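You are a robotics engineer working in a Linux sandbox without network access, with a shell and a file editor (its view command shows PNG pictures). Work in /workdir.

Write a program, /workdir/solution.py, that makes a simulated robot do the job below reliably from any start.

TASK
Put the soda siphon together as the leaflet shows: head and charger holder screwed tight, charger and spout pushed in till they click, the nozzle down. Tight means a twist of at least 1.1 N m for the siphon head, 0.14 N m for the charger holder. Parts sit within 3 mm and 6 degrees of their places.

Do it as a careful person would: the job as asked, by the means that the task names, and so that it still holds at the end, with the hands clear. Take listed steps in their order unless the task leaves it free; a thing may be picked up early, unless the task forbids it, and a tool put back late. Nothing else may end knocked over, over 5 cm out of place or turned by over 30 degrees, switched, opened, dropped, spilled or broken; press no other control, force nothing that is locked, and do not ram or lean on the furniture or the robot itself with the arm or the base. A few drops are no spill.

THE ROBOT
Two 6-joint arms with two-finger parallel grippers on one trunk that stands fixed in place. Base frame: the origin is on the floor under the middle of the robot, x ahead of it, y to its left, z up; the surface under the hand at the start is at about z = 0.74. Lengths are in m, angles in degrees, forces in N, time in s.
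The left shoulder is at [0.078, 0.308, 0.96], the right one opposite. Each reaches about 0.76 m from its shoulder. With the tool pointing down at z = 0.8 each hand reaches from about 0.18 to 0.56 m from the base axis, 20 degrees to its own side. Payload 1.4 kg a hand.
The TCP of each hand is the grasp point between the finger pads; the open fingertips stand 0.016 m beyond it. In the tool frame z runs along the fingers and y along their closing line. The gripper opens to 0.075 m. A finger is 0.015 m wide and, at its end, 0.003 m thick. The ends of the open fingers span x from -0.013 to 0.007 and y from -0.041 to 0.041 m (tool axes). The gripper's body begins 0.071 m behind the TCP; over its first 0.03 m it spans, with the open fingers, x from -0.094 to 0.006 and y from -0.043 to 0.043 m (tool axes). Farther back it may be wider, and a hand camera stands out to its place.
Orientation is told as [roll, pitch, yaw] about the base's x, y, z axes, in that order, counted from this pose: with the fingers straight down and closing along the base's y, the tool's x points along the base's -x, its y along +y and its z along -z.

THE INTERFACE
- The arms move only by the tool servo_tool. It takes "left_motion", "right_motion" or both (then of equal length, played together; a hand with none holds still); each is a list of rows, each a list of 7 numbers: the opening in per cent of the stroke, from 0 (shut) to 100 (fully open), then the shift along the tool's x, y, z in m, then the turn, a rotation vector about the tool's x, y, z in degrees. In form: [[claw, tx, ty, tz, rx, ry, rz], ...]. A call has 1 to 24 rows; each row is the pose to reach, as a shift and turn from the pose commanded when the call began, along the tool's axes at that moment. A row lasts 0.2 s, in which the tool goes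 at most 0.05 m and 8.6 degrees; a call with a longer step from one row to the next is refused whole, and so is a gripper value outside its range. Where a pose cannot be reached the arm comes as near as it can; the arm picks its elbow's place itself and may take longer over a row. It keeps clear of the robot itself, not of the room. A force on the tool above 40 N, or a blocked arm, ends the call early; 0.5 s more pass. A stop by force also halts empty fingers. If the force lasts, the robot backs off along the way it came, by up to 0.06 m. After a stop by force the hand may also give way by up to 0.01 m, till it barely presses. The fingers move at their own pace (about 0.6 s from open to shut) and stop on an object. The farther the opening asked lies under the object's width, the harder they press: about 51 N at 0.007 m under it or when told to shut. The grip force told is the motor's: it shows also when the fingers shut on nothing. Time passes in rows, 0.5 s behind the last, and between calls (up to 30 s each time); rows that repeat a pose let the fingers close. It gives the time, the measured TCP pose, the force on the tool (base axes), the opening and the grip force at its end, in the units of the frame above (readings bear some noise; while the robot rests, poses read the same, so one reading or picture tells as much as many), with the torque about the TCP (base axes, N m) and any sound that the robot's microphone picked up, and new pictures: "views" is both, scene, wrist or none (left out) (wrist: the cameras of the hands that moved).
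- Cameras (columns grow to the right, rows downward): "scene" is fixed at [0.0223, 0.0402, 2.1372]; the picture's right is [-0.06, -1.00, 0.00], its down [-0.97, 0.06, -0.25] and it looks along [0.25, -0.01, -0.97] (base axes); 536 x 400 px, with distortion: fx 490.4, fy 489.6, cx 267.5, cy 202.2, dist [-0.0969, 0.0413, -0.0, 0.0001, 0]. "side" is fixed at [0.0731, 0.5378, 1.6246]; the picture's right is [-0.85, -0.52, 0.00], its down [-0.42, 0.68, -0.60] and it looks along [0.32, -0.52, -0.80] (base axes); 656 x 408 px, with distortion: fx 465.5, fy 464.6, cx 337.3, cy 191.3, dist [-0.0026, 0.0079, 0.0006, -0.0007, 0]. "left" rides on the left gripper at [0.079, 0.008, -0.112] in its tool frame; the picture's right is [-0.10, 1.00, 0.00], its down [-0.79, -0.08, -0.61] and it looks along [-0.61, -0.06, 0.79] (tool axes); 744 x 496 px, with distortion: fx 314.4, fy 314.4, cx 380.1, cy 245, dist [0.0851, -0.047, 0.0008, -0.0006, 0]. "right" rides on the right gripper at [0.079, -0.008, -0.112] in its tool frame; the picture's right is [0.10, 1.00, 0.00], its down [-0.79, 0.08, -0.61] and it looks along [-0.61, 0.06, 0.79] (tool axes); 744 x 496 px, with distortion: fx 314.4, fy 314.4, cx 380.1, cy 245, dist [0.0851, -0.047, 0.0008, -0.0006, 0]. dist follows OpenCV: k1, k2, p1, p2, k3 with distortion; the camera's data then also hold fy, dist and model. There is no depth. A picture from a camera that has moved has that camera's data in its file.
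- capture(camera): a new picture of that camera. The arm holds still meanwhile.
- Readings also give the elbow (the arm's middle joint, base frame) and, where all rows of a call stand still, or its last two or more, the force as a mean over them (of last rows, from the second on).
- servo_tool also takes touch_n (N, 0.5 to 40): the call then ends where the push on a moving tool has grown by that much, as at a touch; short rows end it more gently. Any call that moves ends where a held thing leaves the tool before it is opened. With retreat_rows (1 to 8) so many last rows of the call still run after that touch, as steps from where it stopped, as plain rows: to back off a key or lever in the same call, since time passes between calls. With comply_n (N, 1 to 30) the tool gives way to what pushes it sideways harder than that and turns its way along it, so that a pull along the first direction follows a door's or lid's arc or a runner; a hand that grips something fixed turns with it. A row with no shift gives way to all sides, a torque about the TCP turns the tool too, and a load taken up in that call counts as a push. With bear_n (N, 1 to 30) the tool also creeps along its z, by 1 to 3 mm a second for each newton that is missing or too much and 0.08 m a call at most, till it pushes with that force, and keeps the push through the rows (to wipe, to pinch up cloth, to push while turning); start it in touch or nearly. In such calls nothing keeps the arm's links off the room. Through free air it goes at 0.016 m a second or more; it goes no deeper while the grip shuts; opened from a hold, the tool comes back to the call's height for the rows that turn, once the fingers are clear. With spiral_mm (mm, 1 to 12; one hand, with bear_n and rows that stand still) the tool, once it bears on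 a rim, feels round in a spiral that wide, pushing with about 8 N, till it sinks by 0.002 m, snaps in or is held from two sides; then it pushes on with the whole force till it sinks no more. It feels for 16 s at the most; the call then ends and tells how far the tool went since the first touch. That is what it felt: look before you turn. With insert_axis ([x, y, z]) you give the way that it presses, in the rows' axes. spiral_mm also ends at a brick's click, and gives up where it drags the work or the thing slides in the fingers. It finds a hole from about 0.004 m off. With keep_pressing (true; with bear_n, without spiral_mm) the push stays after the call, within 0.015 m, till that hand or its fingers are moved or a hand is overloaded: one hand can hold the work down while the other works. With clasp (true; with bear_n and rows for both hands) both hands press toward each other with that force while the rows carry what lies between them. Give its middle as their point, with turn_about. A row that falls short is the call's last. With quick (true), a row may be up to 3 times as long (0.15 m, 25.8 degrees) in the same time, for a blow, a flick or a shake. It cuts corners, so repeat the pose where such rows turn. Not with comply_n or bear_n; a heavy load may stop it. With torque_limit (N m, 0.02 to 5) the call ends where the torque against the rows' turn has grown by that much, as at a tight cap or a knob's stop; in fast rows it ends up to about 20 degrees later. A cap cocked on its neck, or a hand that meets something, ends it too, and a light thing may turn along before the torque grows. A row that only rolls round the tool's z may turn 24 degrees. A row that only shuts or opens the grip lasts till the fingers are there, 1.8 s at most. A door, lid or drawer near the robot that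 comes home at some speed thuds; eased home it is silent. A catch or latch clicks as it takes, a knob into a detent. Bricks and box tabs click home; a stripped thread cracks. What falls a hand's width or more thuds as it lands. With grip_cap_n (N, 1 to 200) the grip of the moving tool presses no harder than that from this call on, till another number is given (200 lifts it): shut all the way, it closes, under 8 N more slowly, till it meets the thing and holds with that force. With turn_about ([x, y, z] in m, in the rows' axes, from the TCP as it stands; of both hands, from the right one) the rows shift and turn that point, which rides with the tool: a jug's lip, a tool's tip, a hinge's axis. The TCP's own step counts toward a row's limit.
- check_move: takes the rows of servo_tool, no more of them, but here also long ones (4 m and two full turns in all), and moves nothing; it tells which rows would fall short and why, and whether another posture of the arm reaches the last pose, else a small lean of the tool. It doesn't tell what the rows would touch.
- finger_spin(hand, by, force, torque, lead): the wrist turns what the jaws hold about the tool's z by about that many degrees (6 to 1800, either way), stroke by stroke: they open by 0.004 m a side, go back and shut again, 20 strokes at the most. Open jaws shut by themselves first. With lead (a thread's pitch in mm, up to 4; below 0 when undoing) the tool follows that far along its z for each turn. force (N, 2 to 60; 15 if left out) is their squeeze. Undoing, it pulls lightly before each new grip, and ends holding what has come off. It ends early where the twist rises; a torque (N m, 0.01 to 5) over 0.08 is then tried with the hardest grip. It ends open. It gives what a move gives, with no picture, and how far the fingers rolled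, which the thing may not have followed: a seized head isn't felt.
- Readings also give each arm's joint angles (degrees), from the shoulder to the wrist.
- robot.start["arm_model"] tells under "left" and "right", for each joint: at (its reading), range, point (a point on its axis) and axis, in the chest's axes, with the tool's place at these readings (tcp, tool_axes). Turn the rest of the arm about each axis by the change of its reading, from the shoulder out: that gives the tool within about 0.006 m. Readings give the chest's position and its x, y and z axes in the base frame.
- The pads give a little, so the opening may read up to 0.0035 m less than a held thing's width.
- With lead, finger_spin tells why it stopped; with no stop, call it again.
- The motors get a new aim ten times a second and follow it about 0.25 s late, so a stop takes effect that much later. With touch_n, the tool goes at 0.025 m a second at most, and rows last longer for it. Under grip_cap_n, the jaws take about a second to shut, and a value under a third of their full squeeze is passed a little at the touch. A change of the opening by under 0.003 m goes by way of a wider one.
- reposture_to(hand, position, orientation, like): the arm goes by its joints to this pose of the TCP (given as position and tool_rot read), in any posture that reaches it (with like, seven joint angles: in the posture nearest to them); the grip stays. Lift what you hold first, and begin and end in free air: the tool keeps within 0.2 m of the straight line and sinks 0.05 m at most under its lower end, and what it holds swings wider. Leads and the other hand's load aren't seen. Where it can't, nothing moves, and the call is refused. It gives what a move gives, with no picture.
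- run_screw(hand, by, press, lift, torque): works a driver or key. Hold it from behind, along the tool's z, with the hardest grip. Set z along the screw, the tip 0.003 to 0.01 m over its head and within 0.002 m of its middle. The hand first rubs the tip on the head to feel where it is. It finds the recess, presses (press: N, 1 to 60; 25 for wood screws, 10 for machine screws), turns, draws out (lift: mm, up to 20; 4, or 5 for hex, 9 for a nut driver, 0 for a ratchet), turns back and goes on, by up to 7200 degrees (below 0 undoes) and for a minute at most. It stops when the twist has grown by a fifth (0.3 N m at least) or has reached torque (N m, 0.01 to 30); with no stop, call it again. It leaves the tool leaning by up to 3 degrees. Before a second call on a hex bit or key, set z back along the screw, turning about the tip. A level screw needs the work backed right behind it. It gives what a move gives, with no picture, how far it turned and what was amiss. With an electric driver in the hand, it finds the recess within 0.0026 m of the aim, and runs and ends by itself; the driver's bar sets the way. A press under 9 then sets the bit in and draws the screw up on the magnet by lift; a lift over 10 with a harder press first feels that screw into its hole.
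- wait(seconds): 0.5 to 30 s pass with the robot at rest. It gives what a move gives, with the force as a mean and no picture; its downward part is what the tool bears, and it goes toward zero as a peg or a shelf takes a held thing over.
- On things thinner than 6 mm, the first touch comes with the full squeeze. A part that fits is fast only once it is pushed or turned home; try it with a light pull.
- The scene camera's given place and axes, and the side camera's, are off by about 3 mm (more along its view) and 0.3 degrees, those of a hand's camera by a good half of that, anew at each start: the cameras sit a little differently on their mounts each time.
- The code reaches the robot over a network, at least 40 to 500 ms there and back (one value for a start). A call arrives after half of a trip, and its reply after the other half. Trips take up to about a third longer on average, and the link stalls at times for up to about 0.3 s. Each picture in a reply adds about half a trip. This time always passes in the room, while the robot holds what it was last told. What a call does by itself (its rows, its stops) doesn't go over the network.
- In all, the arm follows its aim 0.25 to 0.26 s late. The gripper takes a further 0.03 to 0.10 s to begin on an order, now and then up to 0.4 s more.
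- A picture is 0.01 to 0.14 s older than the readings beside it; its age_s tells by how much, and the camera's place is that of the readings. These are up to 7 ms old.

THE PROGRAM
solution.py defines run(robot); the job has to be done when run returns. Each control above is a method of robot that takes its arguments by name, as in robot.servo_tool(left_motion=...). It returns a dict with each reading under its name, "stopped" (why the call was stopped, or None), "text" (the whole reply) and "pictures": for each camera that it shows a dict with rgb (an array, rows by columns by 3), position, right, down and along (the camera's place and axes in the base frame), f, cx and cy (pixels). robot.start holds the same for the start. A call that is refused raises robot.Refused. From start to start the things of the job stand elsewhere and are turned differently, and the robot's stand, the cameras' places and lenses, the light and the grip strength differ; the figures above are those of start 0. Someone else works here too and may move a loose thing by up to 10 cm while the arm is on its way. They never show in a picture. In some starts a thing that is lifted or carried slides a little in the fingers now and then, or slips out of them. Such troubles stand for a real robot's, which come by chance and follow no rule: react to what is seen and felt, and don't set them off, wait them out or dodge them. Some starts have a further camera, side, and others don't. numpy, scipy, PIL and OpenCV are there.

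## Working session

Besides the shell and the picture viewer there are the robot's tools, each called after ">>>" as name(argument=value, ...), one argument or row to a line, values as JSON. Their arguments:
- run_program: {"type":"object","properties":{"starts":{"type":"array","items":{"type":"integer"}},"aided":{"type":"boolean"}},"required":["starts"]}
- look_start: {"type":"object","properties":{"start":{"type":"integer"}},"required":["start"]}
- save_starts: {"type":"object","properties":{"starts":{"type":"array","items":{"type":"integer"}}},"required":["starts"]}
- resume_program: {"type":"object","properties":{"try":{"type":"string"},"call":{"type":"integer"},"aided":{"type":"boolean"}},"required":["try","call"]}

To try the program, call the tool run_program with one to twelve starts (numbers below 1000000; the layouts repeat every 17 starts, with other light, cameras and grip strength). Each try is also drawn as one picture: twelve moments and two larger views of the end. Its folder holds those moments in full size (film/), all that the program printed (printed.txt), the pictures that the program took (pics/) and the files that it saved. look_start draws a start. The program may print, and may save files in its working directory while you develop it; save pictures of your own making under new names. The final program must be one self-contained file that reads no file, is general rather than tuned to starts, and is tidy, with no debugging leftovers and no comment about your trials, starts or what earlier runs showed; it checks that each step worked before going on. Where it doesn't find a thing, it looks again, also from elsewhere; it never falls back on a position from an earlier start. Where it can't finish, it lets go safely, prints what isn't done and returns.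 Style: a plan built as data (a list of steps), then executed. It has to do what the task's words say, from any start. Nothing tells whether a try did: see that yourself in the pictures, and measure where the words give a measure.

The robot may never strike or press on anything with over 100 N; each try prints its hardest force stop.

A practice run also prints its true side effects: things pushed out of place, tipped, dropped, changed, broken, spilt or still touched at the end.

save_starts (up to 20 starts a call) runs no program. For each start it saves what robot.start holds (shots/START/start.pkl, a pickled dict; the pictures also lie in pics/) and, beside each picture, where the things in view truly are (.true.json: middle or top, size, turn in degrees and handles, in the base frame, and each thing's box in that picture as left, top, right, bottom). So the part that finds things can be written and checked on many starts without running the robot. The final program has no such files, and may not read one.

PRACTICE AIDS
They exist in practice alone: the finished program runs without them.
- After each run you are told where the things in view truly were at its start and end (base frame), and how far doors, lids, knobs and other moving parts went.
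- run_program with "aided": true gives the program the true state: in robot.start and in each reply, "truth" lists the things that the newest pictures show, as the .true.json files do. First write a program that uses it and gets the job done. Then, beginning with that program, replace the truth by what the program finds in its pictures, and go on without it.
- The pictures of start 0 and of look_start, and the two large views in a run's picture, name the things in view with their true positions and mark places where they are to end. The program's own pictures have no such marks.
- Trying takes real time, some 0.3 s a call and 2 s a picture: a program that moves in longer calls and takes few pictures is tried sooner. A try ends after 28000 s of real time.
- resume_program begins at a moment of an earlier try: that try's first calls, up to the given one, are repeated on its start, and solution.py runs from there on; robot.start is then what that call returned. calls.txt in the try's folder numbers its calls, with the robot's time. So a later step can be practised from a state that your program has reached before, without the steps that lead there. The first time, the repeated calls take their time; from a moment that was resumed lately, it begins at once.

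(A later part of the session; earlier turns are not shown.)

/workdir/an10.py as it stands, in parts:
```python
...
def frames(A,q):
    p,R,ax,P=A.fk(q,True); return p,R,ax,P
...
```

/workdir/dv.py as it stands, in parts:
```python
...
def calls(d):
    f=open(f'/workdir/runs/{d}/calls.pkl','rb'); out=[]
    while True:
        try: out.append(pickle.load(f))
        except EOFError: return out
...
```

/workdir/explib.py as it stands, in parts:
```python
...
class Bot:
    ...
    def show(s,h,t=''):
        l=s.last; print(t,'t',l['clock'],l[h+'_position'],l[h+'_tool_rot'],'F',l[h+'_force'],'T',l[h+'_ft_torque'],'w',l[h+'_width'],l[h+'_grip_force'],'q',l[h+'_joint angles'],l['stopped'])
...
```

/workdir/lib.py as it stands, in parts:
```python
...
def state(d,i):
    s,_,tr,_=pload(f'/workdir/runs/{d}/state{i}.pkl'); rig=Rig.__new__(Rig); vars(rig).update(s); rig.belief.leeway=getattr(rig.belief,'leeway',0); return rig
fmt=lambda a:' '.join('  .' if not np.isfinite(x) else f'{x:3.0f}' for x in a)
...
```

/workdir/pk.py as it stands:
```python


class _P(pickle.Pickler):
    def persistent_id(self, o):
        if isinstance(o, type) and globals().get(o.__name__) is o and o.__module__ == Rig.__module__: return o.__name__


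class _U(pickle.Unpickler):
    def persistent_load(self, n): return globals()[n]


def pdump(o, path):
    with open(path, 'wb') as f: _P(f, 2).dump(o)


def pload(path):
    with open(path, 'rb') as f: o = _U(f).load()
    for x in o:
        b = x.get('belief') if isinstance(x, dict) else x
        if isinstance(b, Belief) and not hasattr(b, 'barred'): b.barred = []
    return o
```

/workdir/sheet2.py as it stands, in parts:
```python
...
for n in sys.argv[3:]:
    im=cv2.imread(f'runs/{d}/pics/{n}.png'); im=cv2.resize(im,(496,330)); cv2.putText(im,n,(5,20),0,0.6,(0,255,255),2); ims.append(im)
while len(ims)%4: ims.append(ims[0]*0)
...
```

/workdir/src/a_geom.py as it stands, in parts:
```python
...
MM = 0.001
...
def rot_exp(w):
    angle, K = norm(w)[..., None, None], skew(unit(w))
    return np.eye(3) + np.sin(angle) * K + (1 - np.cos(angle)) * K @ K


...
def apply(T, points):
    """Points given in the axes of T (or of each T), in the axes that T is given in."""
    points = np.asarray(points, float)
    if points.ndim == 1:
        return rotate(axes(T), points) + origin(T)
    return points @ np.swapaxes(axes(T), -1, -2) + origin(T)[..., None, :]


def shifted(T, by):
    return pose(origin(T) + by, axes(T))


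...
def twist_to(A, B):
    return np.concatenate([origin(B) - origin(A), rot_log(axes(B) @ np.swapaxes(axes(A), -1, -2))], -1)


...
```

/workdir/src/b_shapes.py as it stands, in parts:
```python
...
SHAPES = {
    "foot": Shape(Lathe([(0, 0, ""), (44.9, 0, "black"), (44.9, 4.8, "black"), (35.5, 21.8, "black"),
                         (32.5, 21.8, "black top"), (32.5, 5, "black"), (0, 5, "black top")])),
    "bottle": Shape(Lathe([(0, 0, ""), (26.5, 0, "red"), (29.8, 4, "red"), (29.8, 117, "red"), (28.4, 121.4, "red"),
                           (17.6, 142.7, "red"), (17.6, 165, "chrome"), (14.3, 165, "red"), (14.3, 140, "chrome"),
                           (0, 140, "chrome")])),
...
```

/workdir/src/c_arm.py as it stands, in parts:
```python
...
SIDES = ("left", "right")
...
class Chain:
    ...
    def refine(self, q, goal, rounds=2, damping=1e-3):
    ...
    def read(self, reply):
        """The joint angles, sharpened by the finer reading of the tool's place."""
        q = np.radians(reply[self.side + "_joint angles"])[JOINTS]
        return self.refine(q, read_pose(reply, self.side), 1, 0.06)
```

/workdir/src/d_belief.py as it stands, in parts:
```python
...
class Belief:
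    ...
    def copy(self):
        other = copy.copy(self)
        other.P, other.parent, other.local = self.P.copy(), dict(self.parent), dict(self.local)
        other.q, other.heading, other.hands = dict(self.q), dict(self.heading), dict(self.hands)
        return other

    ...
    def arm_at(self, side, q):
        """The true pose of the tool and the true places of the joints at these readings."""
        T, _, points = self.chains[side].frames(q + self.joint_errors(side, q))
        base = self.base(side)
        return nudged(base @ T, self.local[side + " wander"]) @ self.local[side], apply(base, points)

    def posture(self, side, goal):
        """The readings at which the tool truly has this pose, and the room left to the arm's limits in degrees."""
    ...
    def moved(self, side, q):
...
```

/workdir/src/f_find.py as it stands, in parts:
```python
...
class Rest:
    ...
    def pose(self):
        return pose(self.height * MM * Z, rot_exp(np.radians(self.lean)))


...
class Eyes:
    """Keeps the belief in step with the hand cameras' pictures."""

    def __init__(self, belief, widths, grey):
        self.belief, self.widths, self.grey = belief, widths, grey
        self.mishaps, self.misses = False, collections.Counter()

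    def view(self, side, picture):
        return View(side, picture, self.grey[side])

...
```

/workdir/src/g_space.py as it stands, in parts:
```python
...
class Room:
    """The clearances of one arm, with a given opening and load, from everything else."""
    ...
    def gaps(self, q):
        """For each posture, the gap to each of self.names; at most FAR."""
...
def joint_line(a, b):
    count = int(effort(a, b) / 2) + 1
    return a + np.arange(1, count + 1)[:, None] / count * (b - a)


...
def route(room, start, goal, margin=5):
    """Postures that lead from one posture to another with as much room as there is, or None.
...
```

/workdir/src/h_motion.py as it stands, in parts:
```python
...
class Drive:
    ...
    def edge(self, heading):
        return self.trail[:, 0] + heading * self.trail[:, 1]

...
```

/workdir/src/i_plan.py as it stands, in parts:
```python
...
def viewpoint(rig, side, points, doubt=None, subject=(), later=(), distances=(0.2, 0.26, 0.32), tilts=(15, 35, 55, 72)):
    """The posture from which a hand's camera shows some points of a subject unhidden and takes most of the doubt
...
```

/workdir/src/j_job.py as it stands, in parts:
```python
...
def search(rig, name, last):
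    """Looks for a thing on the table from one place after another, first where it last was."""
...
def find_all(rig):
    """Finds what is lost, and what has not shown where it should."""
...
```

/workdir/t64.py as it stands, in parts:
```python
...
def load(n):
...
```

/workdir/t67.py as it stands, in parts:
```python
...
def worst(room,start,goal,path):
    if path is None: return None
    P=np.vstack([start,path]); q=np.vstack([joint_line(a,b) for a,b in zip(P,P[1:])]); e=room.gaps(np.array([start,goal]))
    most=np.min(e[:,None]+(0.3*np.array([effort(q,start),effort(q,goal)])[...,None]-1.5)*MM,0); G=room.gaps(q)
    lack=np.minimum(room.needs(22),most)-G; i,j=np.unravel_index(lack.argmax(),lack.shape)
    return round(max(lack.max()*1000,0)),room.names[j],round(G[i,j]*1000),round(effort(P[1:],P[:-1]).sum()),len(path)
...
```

```bash
cd /workdir && cat > t68.py <<'E'
import sys; sys.argv=sys.argv[:1]
from t67 import *
d='042_start100'
b,w,grey,side,pic,jpg=pload(f'runs/{d}/v376.pkl'); C={c[0]:c for c in calls(d)}
room=Room(b,w,side); start,goal=C[372][4]['left'],b.q[side]
for f in (route0,route,lambda *a:route(*a,14)):
    p=f(room,start,goal); print(worst(room,start,goal,p)); print(None if p is None else np.degrees(p).round())
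for k in (372,374,375): print(k,np.degrees(C[k][4]['left']).round(1))
print(room.names); print(room.gaps(np.array([start,goal]))*1000)
rows=np.array(C[374][2]['left_motion']); print(rows.round(3))
print(C[374][3]['text'][:900])
E
python3 t68.py
```

```text
0 [0, 0] 0
(0, 'arm', 31, 123, 3)
[[67. 27. 66. 34. 95.  3.]
 [67. 44. 72. 32. 95.  3.]
 [67. 47. 76. 24. 95.  3.]]
(0, 'arm', 31, 123, 3)
[[67. 27. 66. 34. 95.  3.]
 [67. 44. 72. 32. 95.  3.]
 [67. 47. 76. 24. 95.  3.]]
(0, 'arm', 31, 123, 3)
[[67. 27. 66. 34. 95.  3.]
 [67. 44. 72. 32. 95.  3.]
 [67. 47. 76. 24. 95.  3.]]
372 [ 19.4 -25.1 127.4  71.   61.   12.9]
374 [67.2 29.9 71.4 46.4 94.3  3.4]
375 [67.2 47.  76.3 24.3 95.4  3.5]
['foot', 'bottle', 'sleeve', 'tube', 'gasket', 'head', 'spout', 'charger', 'holder', 'block', 'leaflet', 'plate', 'mast', 'surroundings', 'table', 'arm', 'shoulder', 'barred']
[[50.    50.    50.    50.    50.    50.    50.    50.    50.    50.    50.    50.    50.    50.    50.    50.    27.058 50.   ]
 [50.    50.    50.    50.    50.    50.    18.147 50.    50.    21.808 50.    27.346 50.    50.    50.    50.    50.    50.   ]]
[[100.     -0.024  -0.004   0.006  -2.935   0.2     3.728]
 [100.     -0.041  -0.011   0.01   -4.728  -0.259   8.054]
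 [100.     -0.058  -0.02    0.015  -6.378  -0.848  12.355]
 [100.     -0.074  -0.032   0.021  -7.882  -1.563  16.623]
 [100.     -0.09   -0.045   0.029  -9.239  -2.403  20.85 ]
 [100.     -0.105  -0.059   0.038 -10.444  -3.365  25.026]
 [100.     -0.119  -0.076   0.049 -11.497  -4.446  29.144]
 [100.     -0.131  -0.094   0.061 -12.394  -5.643  33.195]
 [100.     -0.141  -0.114   0.074 -13.134  -6.95   37.169]
 [100.     -0.149  -0.135   0.088 -13.716  -8.365  41.058]
 [100.     -0.155  -0.157   0.104 -14.137  -9.882  44.854]
 [100.     -0.158  -0.18    0.12  -14.397 -11.495  48.546]
 [100.     -0.158  -0.204   0.137 -14.494 -13.198  52.126]
 [100.     -0.156  -0.228   0.154 -14.428 -14.984  55.586]
 [100.     -0.151  -0.252   0.172 -14.2   -16.847  58.915]]
clock: 668.0
left_position: [0.2612, -0.1518, 0.9727]
left_tool_rot: [2.2, -32.4, -63.2]
left_force: [-3.1, 7.0, -3.2]
left_ft_torque: [0.07, 0.03, 0.02]
left_width: 0.0745
left_grip_force: 0.0
left_joint angles: [67.2, 30.0, 0.0, 71.4, 46.5, 94.3, 3.4]
left_elbow: [0.1201, 0.1603, 1.1873]
right_position: [0.2615, -0.3486, 1.0]
right_tool_rot: [-0.7, -10.0, -6.1]
right_force: [2.2, 0.1, 1.1]
right_ft_torque: [0.05, -0.04, 0.04]
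right_width: 0.075
right_grip_force: 0.1
right_joint angles: [-12.5, -13.6, 0.0, 111.0, 72.5, 89.6, -6.3]
right_elbow: [0.0205, -0.2906, 1.2181]
left joints allow a turn about the tool's z of: [120.0, -120.0]
chest position: [-0.0, 0.0, 0.96]
chest axes: [[1.0, 0.0, 0.0], [0.0, 1.0, 0.0], [0.0, 0.0, 1.0]]
head pan, tilt: [0.2, 66.0]
```

```bash
cd /workdir && cat > t68.py <<'E'
import sys; sys.argv=sys.argv[:1]
from t67 import *
d='042_start100'
b,w,grey,side,pic,jpg=pload(f'runs/{d}/v376.pkl'); C={c[0]:c for c in calls(d)}
start,goal=C[372][4]['left'],b.q[side]; T=b.arm_at(side,goal)[0]
b.moved(side,C[370][4]['left']); b.moved(side,start); room=Room(b,w,side)
shifts = [Z * up for up in (0.04, 0.08, 0.13, 0.19)] + [-T[:3, 2] * back + Z * up for back in (0.05, 0.1) for up in (0, 0.06)]
for q,r in zip(*b.posture(side,shifted(T,np.array(shifts)))):
    print(np.degrees(q).round(1),round(r),(room.gaps(joint_line(start,q))[:,5].min()*1000).round(1))
R=np.random.default_rng(0)
for _ in range(8):
    g=goal+np.radians(.3)*R.normal(size=6); print([worst(room,start,g,f(room,start,g)) for f in (route0,route,lambda *a:route(*a,14))])
E
python3 t68.py; sed -n '/    def gap/,/^$/p' src/a_geom.py; sed -n '/def arm_at/,/^$/p;/def moved/,/^$/p' src/d_belief.py
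```

```text
0 [0, 0] 0
[67.1 44.2 71.8 31.6 95.2  3.4] 56 -15.1
[67.1 42.5 65.4 39.6 95.2  3.3] 48 -10.5
[67.  42.8 53.5 51.2 95.2  3.3] 27 0.0
[66.9 54.4 17.8 75.4 95.1  3.2] -3 50.0
[67.6 38.2 81.4 28.1 95.5  3.8] 60 -26.8
[67.5 35.6 71.7 40.3 95.4  3.7] 48 -18.2
[68.  30.3 84.  33.4 95.7  4.1] 55 -14.5
[67.9 29.2 72.  46.5 95.6  4. ] 42 4.3
[(0, 'spout', 18, 123, 3), (0, 'arm', 30, 121, 2), (0, 'arm', 30, 121, 2)]
[(0, 'arm', 31, 125, 3), (0, 'arm', 31, 125, 3), (0, 'arm', 31, 125, 3)]
[(0, 'arm', 31, 121, 2), (0, 'arm', 31, 121, 2), (0, 'arm', 31, 121, 2)]
[(0, 'spout', 18, 123, 3), (0, 'arm', 30, 122, 2), (0, 'arm', 30, 122, 2)]
[(0, 'arm', 31, 125, 3), (0, 'arm', 31, 125, 3), (0, 'arm', 31, 125, 3)]
[(0, 'arm', 31, 121, 2), (0, 'arm', 31, 121, 2), (0, 'arm', 31, 121, 2)]
[(0, 'arm', 31, 121, 2), (0, 'arm', 31, 121, 2), (0, 'arm', 31, 121, 2)]
[(0, 'arm', 30, 123, 3), (0, 'arm', 30, 123, 3), (0, 'arm', 30, 123, 3)]
    def gap(self, T, centres, radii, far):
        """How far some balls are from the shape at the pose T, up to far."""
        gap = np.full(centres.shape[:-1], far)
        radii = np.broadcast_to(radii, gap.shape)
        chosen = np.nonzero(norm(centres - apply(T, self.centre)) < self.radius + far + radii)
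        if len(chosen[0]):
            points = apply(inverse(T), centres[chosen])
            gap[chosen] = np.min([s.distance(points) for s in self.solids + self.blanks], 0) - radii[chosen]
        return gap

    def arm_at(self, side, q):
        """The true pose of the tool and the true places of the joints at these readings."""
        T, _, points = self.chains[side].frames(q + self.joint_errors(side, q))
        base = self.base(side)
        return nudged(base @ T, self.local[side + " wander"]) @ self.local[side], apply(base, points)

    def moved(self, side, q):
        change = q - self.q[side]
        self.heading[side] = np.where(np.abs(change) > np.radians(0.15), np.sign(change), self.heading[side])
        self.q[side] = q
        self.hands.pop(side, None)
        travel = np.degrees(norm(change * [1, 1, 1, 0.7, 0.7, 0.5]))
        keep, slot = np.exp(-travel / 80 - 0.02 * min(travel, 1)), self.slot[side + " wander"]
        self.local[side + " wander"] = self.local[side + " wander"] * keep
        self.P[slot] *= keep
        self.P[:, slot] *= keep
        self.P[slot, slot] += WANDER * (1 - keep ** 2)
```

```bash
cd /workdir && cat > t68.py <<'E'
import sys; sys.argv=sys.argv[:1]
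from t67 import *
import t67,lib
d='042_start100'
b,w,grey,side,pic,jpg=pload(f'runs/{d}/v376.pkl'); C={c[0]:c for c in calls(d)}
start,goal=C[372][4]['left'],b.q[side]; T=b.arm_at(side,goal)[0]
b.moved(side,C[370][4]['left']); b.moved(side,start); room=Room(b,w,side,.075)
N=[0]; dj=dijkstra
def cnt(*a,**k): N[0]+=1; return dj(*a,**k)
t67.dijkstra=lib.dijkstra=cnt
rig=state('040_start100',9); rig.belief=b; rig.widths=w; S=b.pose('spout')
for s in SIDES:
    q=viewpoint(rig,s,apply(S,SHAPES['spout'].centre)[None],np.outer(S[:3,2],S[:3,2])*(3*MM)**2,['spout']); print(s,q is not None and np.degrees(q))
R=np.random.default_rng(0)
for _ in range(8):
    g=goal+np.radians([-.7,.5,-.5,0,-1,0])+np.radians(.5)*R.normal(size=6)
    for f in (route0,route,lambda *a:route(*a,14)):
        N[0]=0; print(worst(room,start,g,f(room,start,g)),N,end=' ')
    print()
E
python3 t68.py
```

```text
0 [0, 0] 0
left [68.916 43.039 78.723 21.452 95.969  5.45 ]
right [ -3.531  -5.605 143.763  35.669  57.557 -76.18 ]
(0, 'arm', 31, 121, 2) [12] (0, 'arm', 31, 121, 2) [13] (0, 'arm', 31, 121, 2) [13] 
(0, 'spout', 15, 126, 3) [37] (0, 'spout', 15, 126, 3) [39] (0, 'spout', 15, 126, 3) [39] 
(0, 'spout', 18, 121, 2) [12] (0, 'spout', 18, 121, 2) [13] (0, 'spout', 18, 121, 2) [13] 
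(0, 'spout', 15, 123, 3) [30] (0, 'arm', 30, 122, 2) [17] (0, 'arm', 30, 122, 2) [17] 
(0, 'arm', 30, 125, 3) [36] (0, 'arm', 30, 125, 3) [38] (0, 'arm', 30, 125, 3) [38] 
(0, 'spout', 16, 121, 2) [12] (0, 'spout', 16, 121, 2) [13] (0, 'spout', 16, 121, 2) [13] 
(0, 'spout', 17, 121, 2) [12] (0, 'spout', 17, 121, 2) [13] (0, 'spout', 17, 121, 2) [13] 
(0, 'arm', 31, 125, 3) [32] (0, 'arm', 31, 125, 3) [33] (0, 'arm', 31, 125, 3) [33] 
```

```bash
cd /workdir && cat > t68.py <<'E'
import sys; sys.argv=sys.argv[:1]
from t67 import *
import t67,lib,types
d='042_start100'
rig=state(d,10); C={c[0]:c for c in calls(d)}; pics=iter(['420_left','422_left','425_left']); n=[368]
class Robot:
    Refused=KeyError
    def servo_tool(s,**k):
        n[0]+=1; m=[a for a in k if a.endswith('motion')][0]; print(n[0],m,len(k[m]),np.abs(np.array(k[m][-1])-C[n[0]][2][m][-1]).max()); return C[n[0]][3]
    def capture(s,camera):
        n[0]+=1; f=f'runs/{d}/pics/'+next(pics); p=json.load(open(f+'.json')); p['rgb']=cv2.imread(f+'.png')[...,::-1].copy(); return {'pictures':{camera:p}}
rig.robot=Robot()
for f,names in (('j_job',['search']),('i_plan',['viewpoint'])):
    s=open(f'bak/src_pre_route/{f}.py').read()+'\n\n\n'
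    for k in names: i=s.index(f'def {k}('); exec(s[i:s.index('\n\n\n',i)],vars(lib))
new=route; N=[0]; dj=dijkstra
def cnt(*a,**k): N[0]+=1; return dj(*a,**k)
t67.dijkstra=lib.dijkstra=cnt
def spy(room,a,g):
    N[0]=0; p=route0(room,a,g); print('old',worst(room,a,g,p),N,np.degrees(p).round(1).tolist() if p is not None else None,'wander',room.belief.local[room.side+' wander'])
    for m in (5,14): N[0]=0; print('   new',worst(room,a,g,new(room,a,g,m)),N)
    return p
lib.route=spy
find_all(rig)
E
python3 t68.py
```

```text
0 [0, 0] 0
old (0, 'head', 26, 66, 1) [1] [[-12.7, -13.1, 110.7, 72.6, 89.5, -6.5]] wander [ 0.     0.001 -0.     0.001 -0.    -0.   ]
   new (0, 'head', 26, 66, 1) [2]
   new (0, 'head', 26, 66, 1) [2]
369 right_motion 15 0.0
old (0, 'shoulder', 26, 32, 1) [1] [[-0.9, -25.0, 127.6, 70.1, 62.3, 12.4]] wander [-0. -0.  0. -0. -0.  0.]
   new (0, 'shoulder', 26, 32, 1) [2]
   new (0, 'shoulder', 26, 32, 1) [2]
old (0, 'shoulder', 26, 32, 1) [1] [[-0.9, -25.0, 127.6, 70.1, 62.3, 12.4]] wander [-0. -0.  0. -0. -0.  0.]
   new (0, 'shoulder', 26, 32, 1) [2]
   new (0, 'shoulder', 26, 32, 1) [2]
370 left_motion 9 0.0
old (0, 'shoulder', 23, 16, 1) [1] [[17.8, -25.6, 127.8, 71.2, 61.7, 10.8]] wander [-0.     0.    -0.     0.001  0.001 -0.   ]
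   new (0, 'shoulder', 23, 16, 1) [2]
   new (0, 'shoulder', 23, 16, 1) [2]
old (0, 'shoulder', 23, 16, 1) [1] [[17.8, -25.6, 127.8, 71.2, 61.7, 10.8]] wander [-0.     0.    -0.     0.001  0.001 -0.   ]
   new (0, 'shoulder', 23, 16, 1) [2]
   new (0, 'shoulder', 23, 16, 1) [2]
372 left_motion 6 0.0
old (0, 'head', 22, 115, 2) [10] [[69.8, 25.2, 74.5, 43.6, 96.5, 6.2], [68.9, 43.1, 78.7, 21.4, 96.0, 5.5]] wander [-0.     0.     0.     0.     0.    -0.001]
   new (0, 'head', 22, 115, 2) [11]
   new (0, 'head', 22, 115, 2) [11]
old (0, 'head', 22, 115, 2) [10] [[69.8, 25.2, 74.5, 43.6, 96.5, 6.2], [68.9, 43.1, 78.7, 21.4, 96.0, 5.5]] wander [-0.     0.     0.     0.     0.    -0.001]
   new (0, 'head', 22, 115, 2) [11]
   new (0, 'head', 22, 115, 2) [11]
374 left_motion 15 0.0
375 left_motion 9 0.0
```

```bash
cd /workdir && cat > t69.py <<'E'
from lib import *
r=state('040_start100',9); C={c[0]:c for c in calls('042_start100')}
print('saved q',np.degrees(r.belief.q['left']).round(1),'resumed q',np.degrees(C[369][4]['left']).round(1),'command',np.degrees(r.drives['left'].command).round(1))
W=[]
for d in sorted(glob.glob('runs/03[678]_*')+glob.glob('runs/040_*')):
    for i in range(1,16):
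        if os.path.exists(f'{d}/state{i}.pkl'):
            r=state(d[5:],i)
            for s in SIDES:
                if s not in r.grips: W.append((np.abs(np.degrees(r.drives[s].command-r.belief.q[s]-r.drives[s].edge(r.drives[s].heading))),np.abs(np.degrees(r.drives[s].command-r.belief.q[s]))))
print(len(W)); print(np.percentile(W,[50,95,99,100],axis=0).round(1).transpose(1,0,2))
E
python3 t69.py
```

```text
saved q [-10.  -14.6 107.7  75.4  92.5 -12.6] resumed q [-10.  -14.7 107.7  75.4  92.5 -12.6] command [-13.4 -14.2 108.3  74.2  90.  -16.7]
796
[[[0.1 0.2 0.1 0.1 0.1 0.1]
  [1.6 2.  0.7 1.  1.3 1.3]
  [4.1 2.7 1.3 3.9 1.7 2.4]
  [5.6 3.9 3.1 5.4 3.8 5.2]]

 [[0.3 0.9 0.7 0.6 0.6 0.5]
  [2.9 1.7 1.6 1.4 2.4 2.9]
  [6.  2.2 2.2 2.5 5.  5.2]
  [7.7 3.3 4.4 7.9 6.1 7. ]]]
```

```bash
cd /workdir && cat > t69.py <<'E'
from lib import *
for d in sorted(glob.glob('runs/03[78]_*')+glob.glob('runs/040_*')):
    R=[state(d[5:],i) for i in range(1,16) if os.path.exists(f'{d}/state{i}.pkl')]
    print(d[5:].ljust(13),*[' '.join(f"{np.abs(np.degrees(r.drives[s].command-r.belief.q[s])).max():.0f}" for r in R)+' |' for s in SIDES])
E
python3 t69.py; cat src/c_arm.py | sed -n 5,84p
```

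```text
037_start80   1 1 1 2 1 1 | 1 2 1 1 1 1 |
037_start81   1 2 1 1 1 1 1 3 3 3 4 4 4 5 | 1 1 1 1 1 1 1 1 1 1 1 1 1 1 |
037_start82   1 1 2 8 2 2 2 2 3 2 2 3 3 5 | 1 1 1 1 1 1 2 1 2 1 1 1 3 4 |
037_start83   1 2 2 1 1 1 1 2 3 3 2 2 3 2 | 1 1 1 1 1 1 1 1 2 2 1 1 1 1 |
037_start84   1 1 1 1 1 1 1 2 3 4 5 4 4 2 | 1 1 1 1 1 1 1 1 1 1 2 2 1 1 |
037_start85   1 1 2 1 2 2 1 3 5 5 5 5 5 8 | 1 1 1 1 0 1 1 1 2 2 2 2 2 1 |
037_start86   1 1 1 1 1 1 1 2 3 2 3 3 3 4 | 1 2 1 1 1 1 1 1 1 1 1 1 1 1 |
037_start87   1 1 1 1 1 1 1 4 4 4 4 4 5 6 | 1 1 1 1 1 1 1 1 1 2 1 1 1 1 |
037_start88   1 1 1 1 1 1 1 1 2 5 4 5 5 3 | 1 2 1 1 1 1 1 1 1 1 2 1 1 1 |
037_start89   1 1 2 1 1 1 1 2 3 3 2 2 1 1 | 1 1 1 2 1 1 1 1 1 1 1 2 1 1 |
037_start90   1 1 1 1 1 1 2 1 1 1 2 2 2 3 | 1 1 1 1 1 1 1 2 1 1 2 1 3 2 |
037_start96   1 2 1 2 2 1 1 3 3 3 4 4 4 4 | 1 1 1 1 1 1 1 1 1 1 1 1 2 2 |
038_start203  1 2 1 1 1 1 1 3 1 6 6 6 6 2 2 | 1 1 1 1 1 1 1 2 2 2 1 2 2 2 2 |
038_start204  0 0 2 1 1 2 1 3 3 5 6 5 5 3 3 | 1 1 1 1 1 1 1 1 1 1 1 1 1 1 1 |
038_start205  1 1 2 1 1 2 1 1 1 1 1 1 1 2 1 | 1 1 1 1 1 1 1 1 1 1 1 1 1 1 1 |
038_start215  1 2 2 1 1 1 1 1 2 3 3 3 3 4 4 | 1 1 1 1 1 1 1 1 2 1 2 1 2 2 1 |
038_start91   1 2 1 1 2 2 1 2 4 3 3 3 3 5 5 | 1 1 1 2 2 1 2 2 2 2 3 2 4 8 5 |
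038_start92   1 2 1 1 1 1 1 3 4 4 5 5 5 7 7 | 1 1 1 1 1 1 1 1 2 1 1 1 1 1 1 |
038_start93   1 1 1 1 1 1 1 1 2 2 2 2 2 4 4 | 1 1 1 1 1 1 1 1 2 1 1 1 1 3 1 |
038_start94   1 2 2 1 1 1 1 3 3 3 2 2 2 4 4 | 1 1 1 1 1 1 1 1 1 1 1 1 1 1 1 |
038_start95   1 1 1 1 1 1 1 1 2 2 2 2 2 3 3 | 1 1 1 1 1 1 1 1 1 1 2 1 2 2 2 |
038_start97   1 2 2 1 1 2 1 2 4 3 3 3 4 7 7 | 1 1 1 1 2 1 1 1 2 2 1 1 4 3 2 |
038_start98   1 1 1 1 1 1 1 3 3 4 4 4 4 6 6 | 1 1 1 1 1 1 1 1 1 1 1 1 1 1 1 |
038_start99   1 1 1 1 1 2 1 1 1 1 1 1 1 2 1 | 1 0 1 1 1 1 1 1 1 1 1 1 4 2 1 |
040_start100  0 2 2 1 1 2 1 2 4 3 3 2 3 7 7 | 1 1 1 1 1 1 1 1 1 1 1 1 1 1 1 |
040_start219  1 2 2 1 1 1 1 2 3 3 3 5 4 3 3 | 1 1 1 2 1 1 1 1 1 1 1 1 1 1 1 |
040_start236  1 2 1 1 2 2 1 1 2 1 2 3 3 4 4 | 1 1 1 1 1 1 1 1 2 1 1 2 1 1 1 |
SIDES = ("left", "right")
OTHER = {"left": "right", "right": "left"}
OUTWARD = {"left": 1, "right": -1}
JOINTS = [0, 1, 3, 4, 5, 6]
DOWN = np.diag([-1.0, 1.0, -1.0])
WRIST = np.array([-44, 0, -166]) * MM
HAND_WEIGHT_AT = np.array([-40, 0, -120]) * MM


def read_pose(reply, side):
    R = Rotation.from_euler("xyz", reply[side + "_tool_rot"], degrees=True).as_matrix()
    return pose(reply[side + "_position"], R @ DOWN)


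class Chain:
    """An arm as its readings count it. All methods take one posture or many."""

    def __init__(self, start, side):
        model = start["arm_model"][side]
        chest = pose(start["chest position"], orthonormal(np.transpose(start["chest axes"])))
        self.side = side
        self.zero, self.limits = np.radians(model["at"])[JOINTS], np.radians(model["range"])[JOINTS]
        self.points = apply(chest, np.array(model["point"])[JOINTS])
        self.axes = unit(np.array(model["axis"])[JOINTS]) @ axes(chest).T
        self.tool = chest @ pose(model["tcp"], orthonormal(np.transpose(model["tool_axes"])))
        self.spins = np.zeros((6, 4, 4))
        self.spins[:, :3, :3], self.spins[:, :3, 3] = skew(self.axes), cross(self.points, self.axes)

    def frames(self, q):
        """The tool's pose, and the joints' axes and points."""
        angle = (q - self.zero)[..., None, None]
        steps = np.eye(4) + np.sin(angle) * self.spins + (1 - np.cos(angle)) * (self.spins @ self.spins)
        for i in range(1, 6):
            steps[..., i, :, :] = steps[..., i - 1, :, :] @ steps[..., i, :, :]
        R = axes(steps)
        return steps[..., 5, :, :] @ self.tool, rotate(R, self.axes), rotate(R, self.points) + origin(steps)

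    def jacobian(self, q):
        T, along, points = self.frames(q)
        return T, np.swapaxes(np.concatenate([cross(along, origin(T)[..., None, :] - points), along], -1), -1, -2)

    def levers(self, q):
        """The lever of the hand's weight about each joint."""
        T, along, points = self.frames(q)
        return dot(cross(apply(T, HAND_WEIGHT_AT)[..., None, :] - points, -Z), along)

    def refine(self, q, goal, rounds=2, damping=1e-3):
        weight = np.array([1, 1, 1, 0.15, 0.15, 0.15])
        for _ in range(rounds):
            T, J = self.jacobian(q)
            Jt = np.swapaxes(J, -1, -2) * weight ** 2
            step = rotate(np.linalg.inv(Jt @ J + damping ** 2 * np.eye(6)) @ Jt, twist_to(T, goal))
            q = q + np.clip(step, -0.05, 0.05)
        return q

    def solve(self, goal):
        """The elbow-up posture for a pose of the tool, and by how many metres the arm could reach farther."""
        a, p = self.axes, self.points
        wrist0, wrist = apply(self.tool, WRIST), apply(goal, WRIST)
        swing = angle_about(a[0], wrist0 - p[0], wrist - p[0])
        back = rot_exp(-swing[..., None] * a[0])
        wrist, R = rotate(back, wrist - p[0]) + p[0], back @ axes(goal)
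        pitch = angle_about(a[1], self.tool[:3, 2], R[..., 2])
        R = rot_exp(-pitch[..., None] * a[1]) @ R
        yaw = angle_about(a[4], self.tool[:3, 2], R[..., 2])
        roll = angle_about(a[5], self.tool[:3, 0], (rot_exp(-yaw[..., None] * a[4]) @ R)[..., 0])
        span = wrist - rotate(rot_exp(pitch[..., None] * a[1]), wrist0 - p[3]) - p[1]
        upper, fore = p[2] - p[1], p[3] - p[2]
        cos = (norm(span) ** 2 - upper @ upper - fore @ fore) / (2 * norm(upper) * norm(fore))
        elbow = np.arccos(np.clip(cos, -1, 1)) - angle_about(a[1], upper, fore)
        lift = angle_about(a[1], upper + rotate(rot_exp(elbow[..., None] * a[1]), fore), span)
        q = self.zero + np.stack([swing, lift, elbow, pitch - lift - elbow, yaw, roll], -1)
        middle = self.limits.mean(1)
        q = (q - middle + np.pi) % (2 * np.pi) - np.pi + middle
        return self.refine(q, goal, 1, 0.01), norm(upper) + norm(fore) - norm(span)

    def read(self, reply):
        """The joint angles, sharpened by the finer reading of the tool's place."""
        q = np.radians(reply[self.side + "_joint angles"])[JOINTS]
        return self.refine(q, read_pose(reply, self.side), 1, 0.06)
```

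```bash
cd /workdir && cat > t70.py <<'E'
from lib import *
import sys
def integrate(d,side,rule=None,show=None):
    r=state(d,0); ch=r.chains[side]; T=ch.frames(r.drives[side].command)[0]; out=[]
    for n,name,kw,rep,q in calls(d):
        q=q[side]; m=kw.get(side+'_motion')
        if m: T=T@pose(m[-1][1:4],rot_exp(np.radians(m[-1][4:])))
        if rule: T=rule(ch,T,q,m,kw,rep)
        lag=np.degrees(ch.refine(q,T,12)-q); out.append((n,bool(m),lag))
        if show and show[0]<=n<=show[1] and (m or rep['stopped'] or 'out of reach' in rep['text']): print(n,'L' if m else '-',len(m or []),lag.round(1),f"w{rep[side+'_width']*1000:.0f}",str(rep['stopped'] or '')[:30],'reach'*('out of reach' in rep['text']))
    return out
if __name__=='__main__': integrate(sys.argv[1],sys.argv[2],None,(int(sys.argv[3]),int(sys.argv[4])))
E
python3 t70.py 040_start100 left 225 600
```

```text
244 L 11 [ 0.3  0.9 -0.3 -1.1 -1.1  1. ] w75  
246 L 13 [ 0.2 -1.5  0.7 -1.  -0.4  0.7] w75  
248 L 7 [ 0.3 -1.6  0.7 -1.1 -0.3  0.6] w75  
249 L 2 [ 0.2 -1.4 -0.   0.9 -0.4 -0.6] w60  
338 - 0 [-0.1 -0.5 -0.5 -0.2 -1.8 -0.5] w59 stopped in row 15 (right hand) 
351 L 2 [-0.2 -0.6 -0.5 -0.1 -1.7 -0.5] w75  
352 L 12 [-0.3  1.4 -3.   4.9 -2.1 -4.3] w75  
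354 L 24 [-2.5  0.2  0.6 -0.5 -1.7 -4. ] w75  
355 L 4 [-3.5  0.3  0.9 -1.1 -2.4 -4.2] w75  
370 L 24 [-0.1  1.5 -2.7  4.3 -2.6 -4.7] w70  
372 L 9 [ 0.  -1.6 -0.8  2.3 -2.6 -2.5] w70  
374 L 5 [ 0.1 -2.2 -0.2  1.4 -1.6 -2. ] w70  
375 L 3 [ 0.1 -2.  -0.6  2.9 -1.3 -2.6] w70  
376 L 2 [ 0.1 -1.9 -0.6  2.7 -1.3 -2.6] w51  
397 L 4 [ 0.7 -1.7 -0.8  2.9 -1.1 -2.8] w51  
398 L 4 [ 1.4 -1.8 -0.7  2.7 -0.7 -2.8] w51  
399 L 4 [ 2.2 -1.6 -1.   3.2 -0.3 -3.1] w51  
400 L 7 [-0.  -1.6 -1.   3.  -1.7 -2.7] w51  
424 L 3 [-0.1 -1.5 -1.3  2.5 -1.9 -3.9] w51  
425 L 3 [-0.2 -1.6 -1.4  1.5 -2.  -4.5] w51  
426 L 3 [-0.2 -1.7 -1.5  0.6 -2.  -5.3] w51  
427 L 3 [-0.2 -1.8 -1.6 -0.5 -2.  -5.5] w51  
428 L 3 [-0.3 -2.  -1.6 -1.5 -2.  -6.2] w51  
429 L 3 [-0.2 -2.1 -1.7 -2.3 -2.  -7. ] w51  
430 L 5 [-0.2 -1.3 -1.1  3.  -2.  -2.7] w51  
433 L 2 [-0.2 -1.3 -1.1  2.9 -2.1 -2.9] w70  
434 L 10 [-0.6  1.6 -2.5  4.6 -1.5 -4.8] w70  
436 L 24 [-3.1  0.4  1.1 -1.3 -2.  -3.9] w70  
450 L 24 [ 0.   1.3 -2.4  3.4 -2.5 -3.7] w70  
452 L 10 [ 0.1 -1.9 -0.   1.1 -2.2 -1.9] w70  
454 L 6 [ 0.  -2.2  0.   1.3 -1.8 -2.1] w70  
455 L 3 [ 0.  -2.1 -0.   1.2 -1.9 -1.8] w70  
456 L 2 [ 0.  -2.1 -0.1  1.3 -1.8 -1.9] w51  
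566 - 0 [-0.2 -1.1 -1.1  1.8 -3.1 -2.7] w51 stopped in row 7 (right hand): 
573 L 2 [-0.2 -1.  -1.1  1.7 -3.1 -2.7] w69  
574 L 10 [-0.5  1.1 -3.1  5.3 -2.3 -5.8] w69  
576 L 24 [-6.   0.7  1.6 -2.3 -4.2 -7.2] w69  
```

```bash
cd /workdir && cat > t71.py <<'E'
from lib import *
import sys
d,side=sys.argv[1:3]; want=list(map(int,sys.argv[3:]))
r=state(d,0); ch=r.chains[side]; T=ch.frames(r.drives[side].command)[0]; print(np.degrees(ch.limits).round().tolist())
for n,name,kw,rep,q in calls(d):
    q=q[side]; m=kw.get(side+'_motion')
    if m: T=T@pose(m[-1][1:4],rot_exp(np.radians(m[-1][4:])))
    if n in want:
        t=twist_to(ch.frames(q)[0],T); print(n,len(m or []),'q',np.degrees(q).round(1),'lag',np.degrees(ch.refine(q,T,12)-q).round(1),'mm',(t[:3]*1000).round(1),'deg',np.degrees(t[3:]).round(1),rep[side+'_force'],rep[side+'_ft_torque'])
        print('    ',[l for l in rep['text'].split('\n') if not l.startswith(('clock','left_','right_','chest','head pan','left joints','right joints'))])
E
python3 t71.py 040_start100 left 244 246 248 249 300 337 338 349 351 352 354 456 565 566 571 573 574; sed -n '/def eased/,/^$/p' src/d_belief.py
```

```text
[[-148.0, 173.0], [-88.0, 118.0], [2.0, 175.0], [-88.0, 88.0], [2.0, 178.0], [-118.0, 118.0]]
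244 11 q [ 20.4  54.8 102.1  33.8  15.2  74.2] lag [ 0.3  0.9 -0.3 -1.1 -1.1  1. ] mm [ 0.7 -2.3 -1.7] deg [-0.8  0.9  0.2] [-2.7, 0.2, 3.2] [0.08, -0.01, 0.0]
     []
246 13 q [ 27.1  51.2 113.9  -1.7  15.3 103.6] lag [ 0.2 -1.5  0.7 -1.  -0.4  0.7] mm [ 0.1 -1.5  9.5] deg [-1.  -1.  -0.2] [5.2, 0.5, -4.3] [0.0, 0.02, -0.01]
     []
248 7 q [ 28.8  50.3 115.6 -10.6  15.6 110.6] lag [ 0.3 -1.6  0.7 -1.1 -0.3  0.6] mm [-0.5 -1.7  9.8] deg [-0.9 -1.  -0.2] [4.1, -0.7, -4.0] [0.06, -0.01, 0.02]
     []
249 2 q [ 28.8  50.1 116.3 -12.5  15.7 111.8] lag [ 0.2 -1.4 -0.   0.9 -0.4 -0.6] mm [-0.6 -1.7  9.3] deg [-0.8 -0.8 -0.6] [3.7, -0.6, 0.0] [-0.06, 0.0, -0.08]
     []
300 0 q [ 29.   49.4 116.8 -12.3  16.7 112.3] lag [-0.  -0.7 -0.5  0.7 -1.4 -1.1] mm [ 0.6 -0.5  9.5] deg [-1.8 -0.8 -0.9] [0.1, -1.4, -0.2] [-0.08, 0.02, -0.01]
     []
337 0 q [ 29.1  49.3 116.9 -12.1  17.  112. ] lag [-0.1 -0.6 -0.6  0.4 -1.7 -0.7] mm [ 1.1 -0.2  9.6] deg [-2.  -0.6 -0.8] [1.0, 0.4, -1.6] [0.18, -0.06, -0.11]
     []
338 0 q [ 29.1  49.2 116.8 -11.4  17.1 111.7] lag [-0.1 -0.5 -0.5 -0.2 -1.8 -0.5] mm [ 1.5 -0.4  9.9] deg [-2.2 -0.7 -0.8] [1.4, 0.1, -0.5] [0.1, -0.06, 0.05]
     ['stopped in row 15 (right hand): the torque grew by the amount asked; the commanded pose is now the measured one']
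349 0 q [ 29.2  49.3 116.8 -11.6  17.  111.8] lag [-0.2 -0.6 -0.5 -0.1 -1.7 -0.5] mm [ 1.9 -0.  10.1] deg [-2.1 -0.8 -0.7] [0.0, 0.7, -0.6] [-0.02, 0.05, 0.02]
     []
351 2 q [ 29.2  49.3 116.8 -11.6  17.  111.7] lag [-0.2 -0.6 -0.5 -0.1 -1.7 -0.5] mm [ 2.  -0.   9.9] deg [-2.1 -0.7 -0.7] [-1.4, 1.0, 0.4] [0.01, -0.03, 0.01]
     []
352 12 q [ 23.1  50.4 111.5  12.9  16.4  91.6] lag [-0.3  1.4 -3.   4.9 -2.1 -4.3] mm [3.2 0.4 4.7] deg [-2.2 -0.  -1. ] [-4.8, -0.7, 3.4] [0.02, -0.03, 0.01]
     []
354 24 q [ -7.9  -9.1 107.7  69.7  85.6  -3.8] lag [-2.5  0.2  0.6 -0.5 -1.7 -4. ] mm [-0.8  8.2 -3.2] deg [-0.9 -0.2 -1.8] [3.5, -0.2, 1.4] [-0.02, -0.06, 0.01]
     []
456 2 q [ 30.6  37.8 110.8  16.   19.1 101.1] lag [ 0.  -2.1 -0.1  1.3 -1.8 -1.9] mm [-2.8  0.9 18.1] deg [-2.7 -1.5 -1.1] [2.3, -0.7, -0.5] [-0.07, 0.05, 0.01]
     []
565 0 q [ 30.9  36.6 111.8  15.2  20.4 102.1] lag [-0.3 -1.  -1.2  2.1 -3.1 -2.9] mm [-0.3  1.4 18.2] deg [-3.7 -1.  -1.5] [1.1, 0.1, -0.4] [-0.01, -0.01, -0.06]
     []
566 0 q [ 30.9  36.7 111.8  15.5  20.4 101.9] lag [-0.2 -1.1 -1.1  1.8 -3.1 -2.7] mm [-0.2  1.1 18.5] deg [-3.8 -1.1 -1.4] [1.1, 0.0, 0.3] [0.01, 0.03, -0.12]
     ['stopped in row 7 (right hand): the torque grew by the amount asked; the commanded pose is now the measured one']
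571 0 q [ 30.9  36.7 111.8  15.5  20.4 101.9] lag [-0.2 -1.1 -1.1  1.8 -3.1 -2.7] mm [-0.2  1.1 18.6] deg [-3.9 -1.1 -1.5] [0.3, -0.1, 0.3] [0.02, 0.01, 0.0]
     []
573 2 q [ 30.8  36.7 111.7  15.6  20.4 101.9] lag [-0.2 -1.  -1.1  1.7 -3.1 -2.7] mm [-0.3  1.  18.5] deg [-3.9 -1.1 -1.5] [-0.5, 0.1, -0.9] [0.01, -0.01, 0.02]
     []
574 10 q [ 24.6  37.7 106.   36.3  20.4  85.5] lag [-0.5  1.1 -3.1  5.3 -2.3 -5.8] mm [ 2.7  1.9 10.4] deg [-3.  -1.  -1.4] [-6.6, -0.7, 1.9] [-0.06, 0.04, 0.03]
     []
    def eased(self, side, goal):
        """The same pose of the tool, leaning by up to 20 degrees where the wrist cannot bend that far."""
        chain, q = self.chains[side], self.posture(side, goal)[0]
        excess = np.clip(q[..., 3] - np.clip(q[..., 3], *(chain.limits[3] + np.radians([8, -8]))), -0.35, 0.35)
        return pose(origin(goal), rot_exp(-chain.frames(q)[1][..., 3, :] * excess[..., None]) @ axes(goal))
```

```bash
cd /workdir && cat > t72.py <<'E'
from t70 import *
import re
K=collections.Counter()
def rule(ch,T,q,m,kw,rep):
    if rep['stopped'] or 'out of reach' in rep['text'] or 'commanded' in rep['text']:
        if ch.side=='left':
            for l in rep['text'].split('\n'):
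                if re.search('stopped|reach|commanded',l): K[re.sub(r'[-\d.]+','#',l)[:260]]+=1
        if m or BOTH: return ch.frames(q)[0]
    return T
for d in sorted(glob.glob('runs/03[78]_*')+glob.glob('runs/040_*')):
    line=d[5:].ljust(13); ends=[pload(f'{d}/state{i}.pkl')[1] for i in range(1,16) if os.path.exists(f'{d}/state{i}.pkl')]
    for side in SIDES:
        BOTH=True; o=integrate(d[5:],side,rule)
        line+=' '.join(f"{np.abs([x for x in o if x[0]<=e][-1][2]).max():.0f}" for e in ends)+' | '
    print(line,flush=True)
for k,v in K.most_common(): print(v,k)
E
python3 t72.py
```

```text
037_start80  1 1 1 2 1 1 | 1 2 1 1 1 1 | 
037_start81  1 2 1 1 1 1 1 1 1 1 1 1 0 1 | 1 1 1 1 1 1 1 1 2 1 2 2 1 1 | 
037_start82  1 1 4 4 2 4 4 1 1 1 1 1 0 1 | 1 1 0 1 1 1 2 2 2 2 3 2 1 3 | 
037_start83  1 2 2 1 1 1 1 0 1 1 1 1 1 1 | 1 1 1 1 1 1 1 2 1 1 2 1 2 2 | 
037_start84  1 1 1 1 1 1 1 1 1 1 1 1 0 1 | 1 1 1 1 1 1 1 1 1 1 1 1 1 2 | 
037_start85  1 1 2 1 2 2 1 0 1 1 2 2 0 1 | 1 1 1 1 0 1 1 1 1 1 2 1 1 1 | 
037_start86  1 1 1 1 1 1 1 1 1 1 1 1 1 1 | 1 2 1 1 1 1 1 2 1 1 2 1 2 2 | 
037_start87  1 1 1 1 1 1 1 0 1 1 1 1 0 1 | 1 1 1 1 1 1 1 1 1 1 2 2 1 2 | 
037_start88  1 1 1 1 1 1 1 0 1 1 1 1 1 1 | 1 2 1 1 1 1 1 1 1 1 1 1 1 1 | 
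037_start89  1 1 2 1 1 1 1 0 1 1 1 2 0 0 | 1 1 1 2 1 1 1 1 1 1 1 2 2 2 | 
037_start90  1 1 1 1 1 1 2 1 1 1 2 2 0 1 | 1 1 1 1 1 1 1 2 1 1 2 1 1 2 | 
037_start96  1 2 1 2 2 1 1 1 1 1 1 1 1 1 | 1 1 1 1 1 1 1 1 1 1 2 2 2 3 | 
038_start203 1 2 1 1 1 1 1 1 1 1 1 1 1 1 1 | 1 1 1 1 1 1 1 1 2 1 1 2 2 2 2 | 
038_start204 0 0 2 1 1 2 1 1 1 1 1 1 1 1 1 | 1 1 1 1 1 1 1 2 1 2 1 2 2 3 2 | 
038_start205 1 1 2 1 1 2 1 0 1 1 1 1 1 1 1 | 1 1 1 1 1 1 1 1 1 1 1 1 2 2 2 | 
038_start215 1 2 2 1 1 1 1 0 1 1 2 2 0 1 1 | 1 1 1 1 1 1 1 1 2 1 2 1 1 1 1 | 
038_start91  1 2 1 1 1 1 1 0 1 1 1 1 0 1 1 | 1 1 1 1 1 1 1 1 1 2 2 1 1 2 1 | 
038_start92  1 2 1 1 1 1 1 0 0 1 1 2 0 1 1 | 1 1 1 1 1 1 1 1 1 1 1 1 1 1 1 | 
038_start93  1 1 1 1 1 1 1 1 1 1 1 1 0 0 0 | 1 1 1 1 1 1 1 1 2 1 1 1 2 4 2 | 
038_start94  1 2 2 1 1 1 1 1 1 1 1 1 0 1 1 | 1 1 1 1 1 1 1 1 2 2 2 1 3 5 4 | 
038_start95  1 1 1 1 1 1 1 0 1 0 0 0 0 1 1 | 1 1 1 1 1 1 1 2 2 2 2 2 2 1 1 | 
038_start97  1 2 2 1 1 2 1 0 1 1 1 1 0 1 1 | 1 1 1 1 2 1 1 2 2 2 2 1 1 3 2 | 
038_start98  1 1 1 1 1 1 1 1 1 1 1 1 0 1 1 | 1 1 1 1 1 1 1 1 1 1 1 1 1 1 1 | 
038_start99  1 1 1 1 1 2 1 1 1 1 1 1 0 1 1 | 1 0 1 1 1 1 1 1 1 1 1 1 2 3 2 | 
040_start100 0 2 2 1 1 2 1 0 1 1 1 1 0 1 1 | 1 1 1 1 1 1 1 2 1 1 2 2 1 2 2 | 
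040_start219 1 2 2 1 1 1 1 0 1 1 1 2 2 1 1 | 1 1 1 2 1 1 1 2 1 1 1 1 1 1 1 | 
040_start236 1 2 1 1 2 2 1 0 1 1 1 1 0 1 1 | 1 1 1 1 1 1 1 1 1 1 2 2 2 4 2 | 
88 stopped in row # (right hand): the torque grew by the amount asked; the commanded pose is now the measured one
2 stopped in row # (right hand): the held thing left the tool; the commanded pose is now the measured one
2 stopped in row # (left hand): the held thing left the tool; the commanded pose is now the measured one
1 left hand out of reach, approached as far as the arm can: row # (row #: the arm can't take that pose from this posture; short by # m and # degrees)
```

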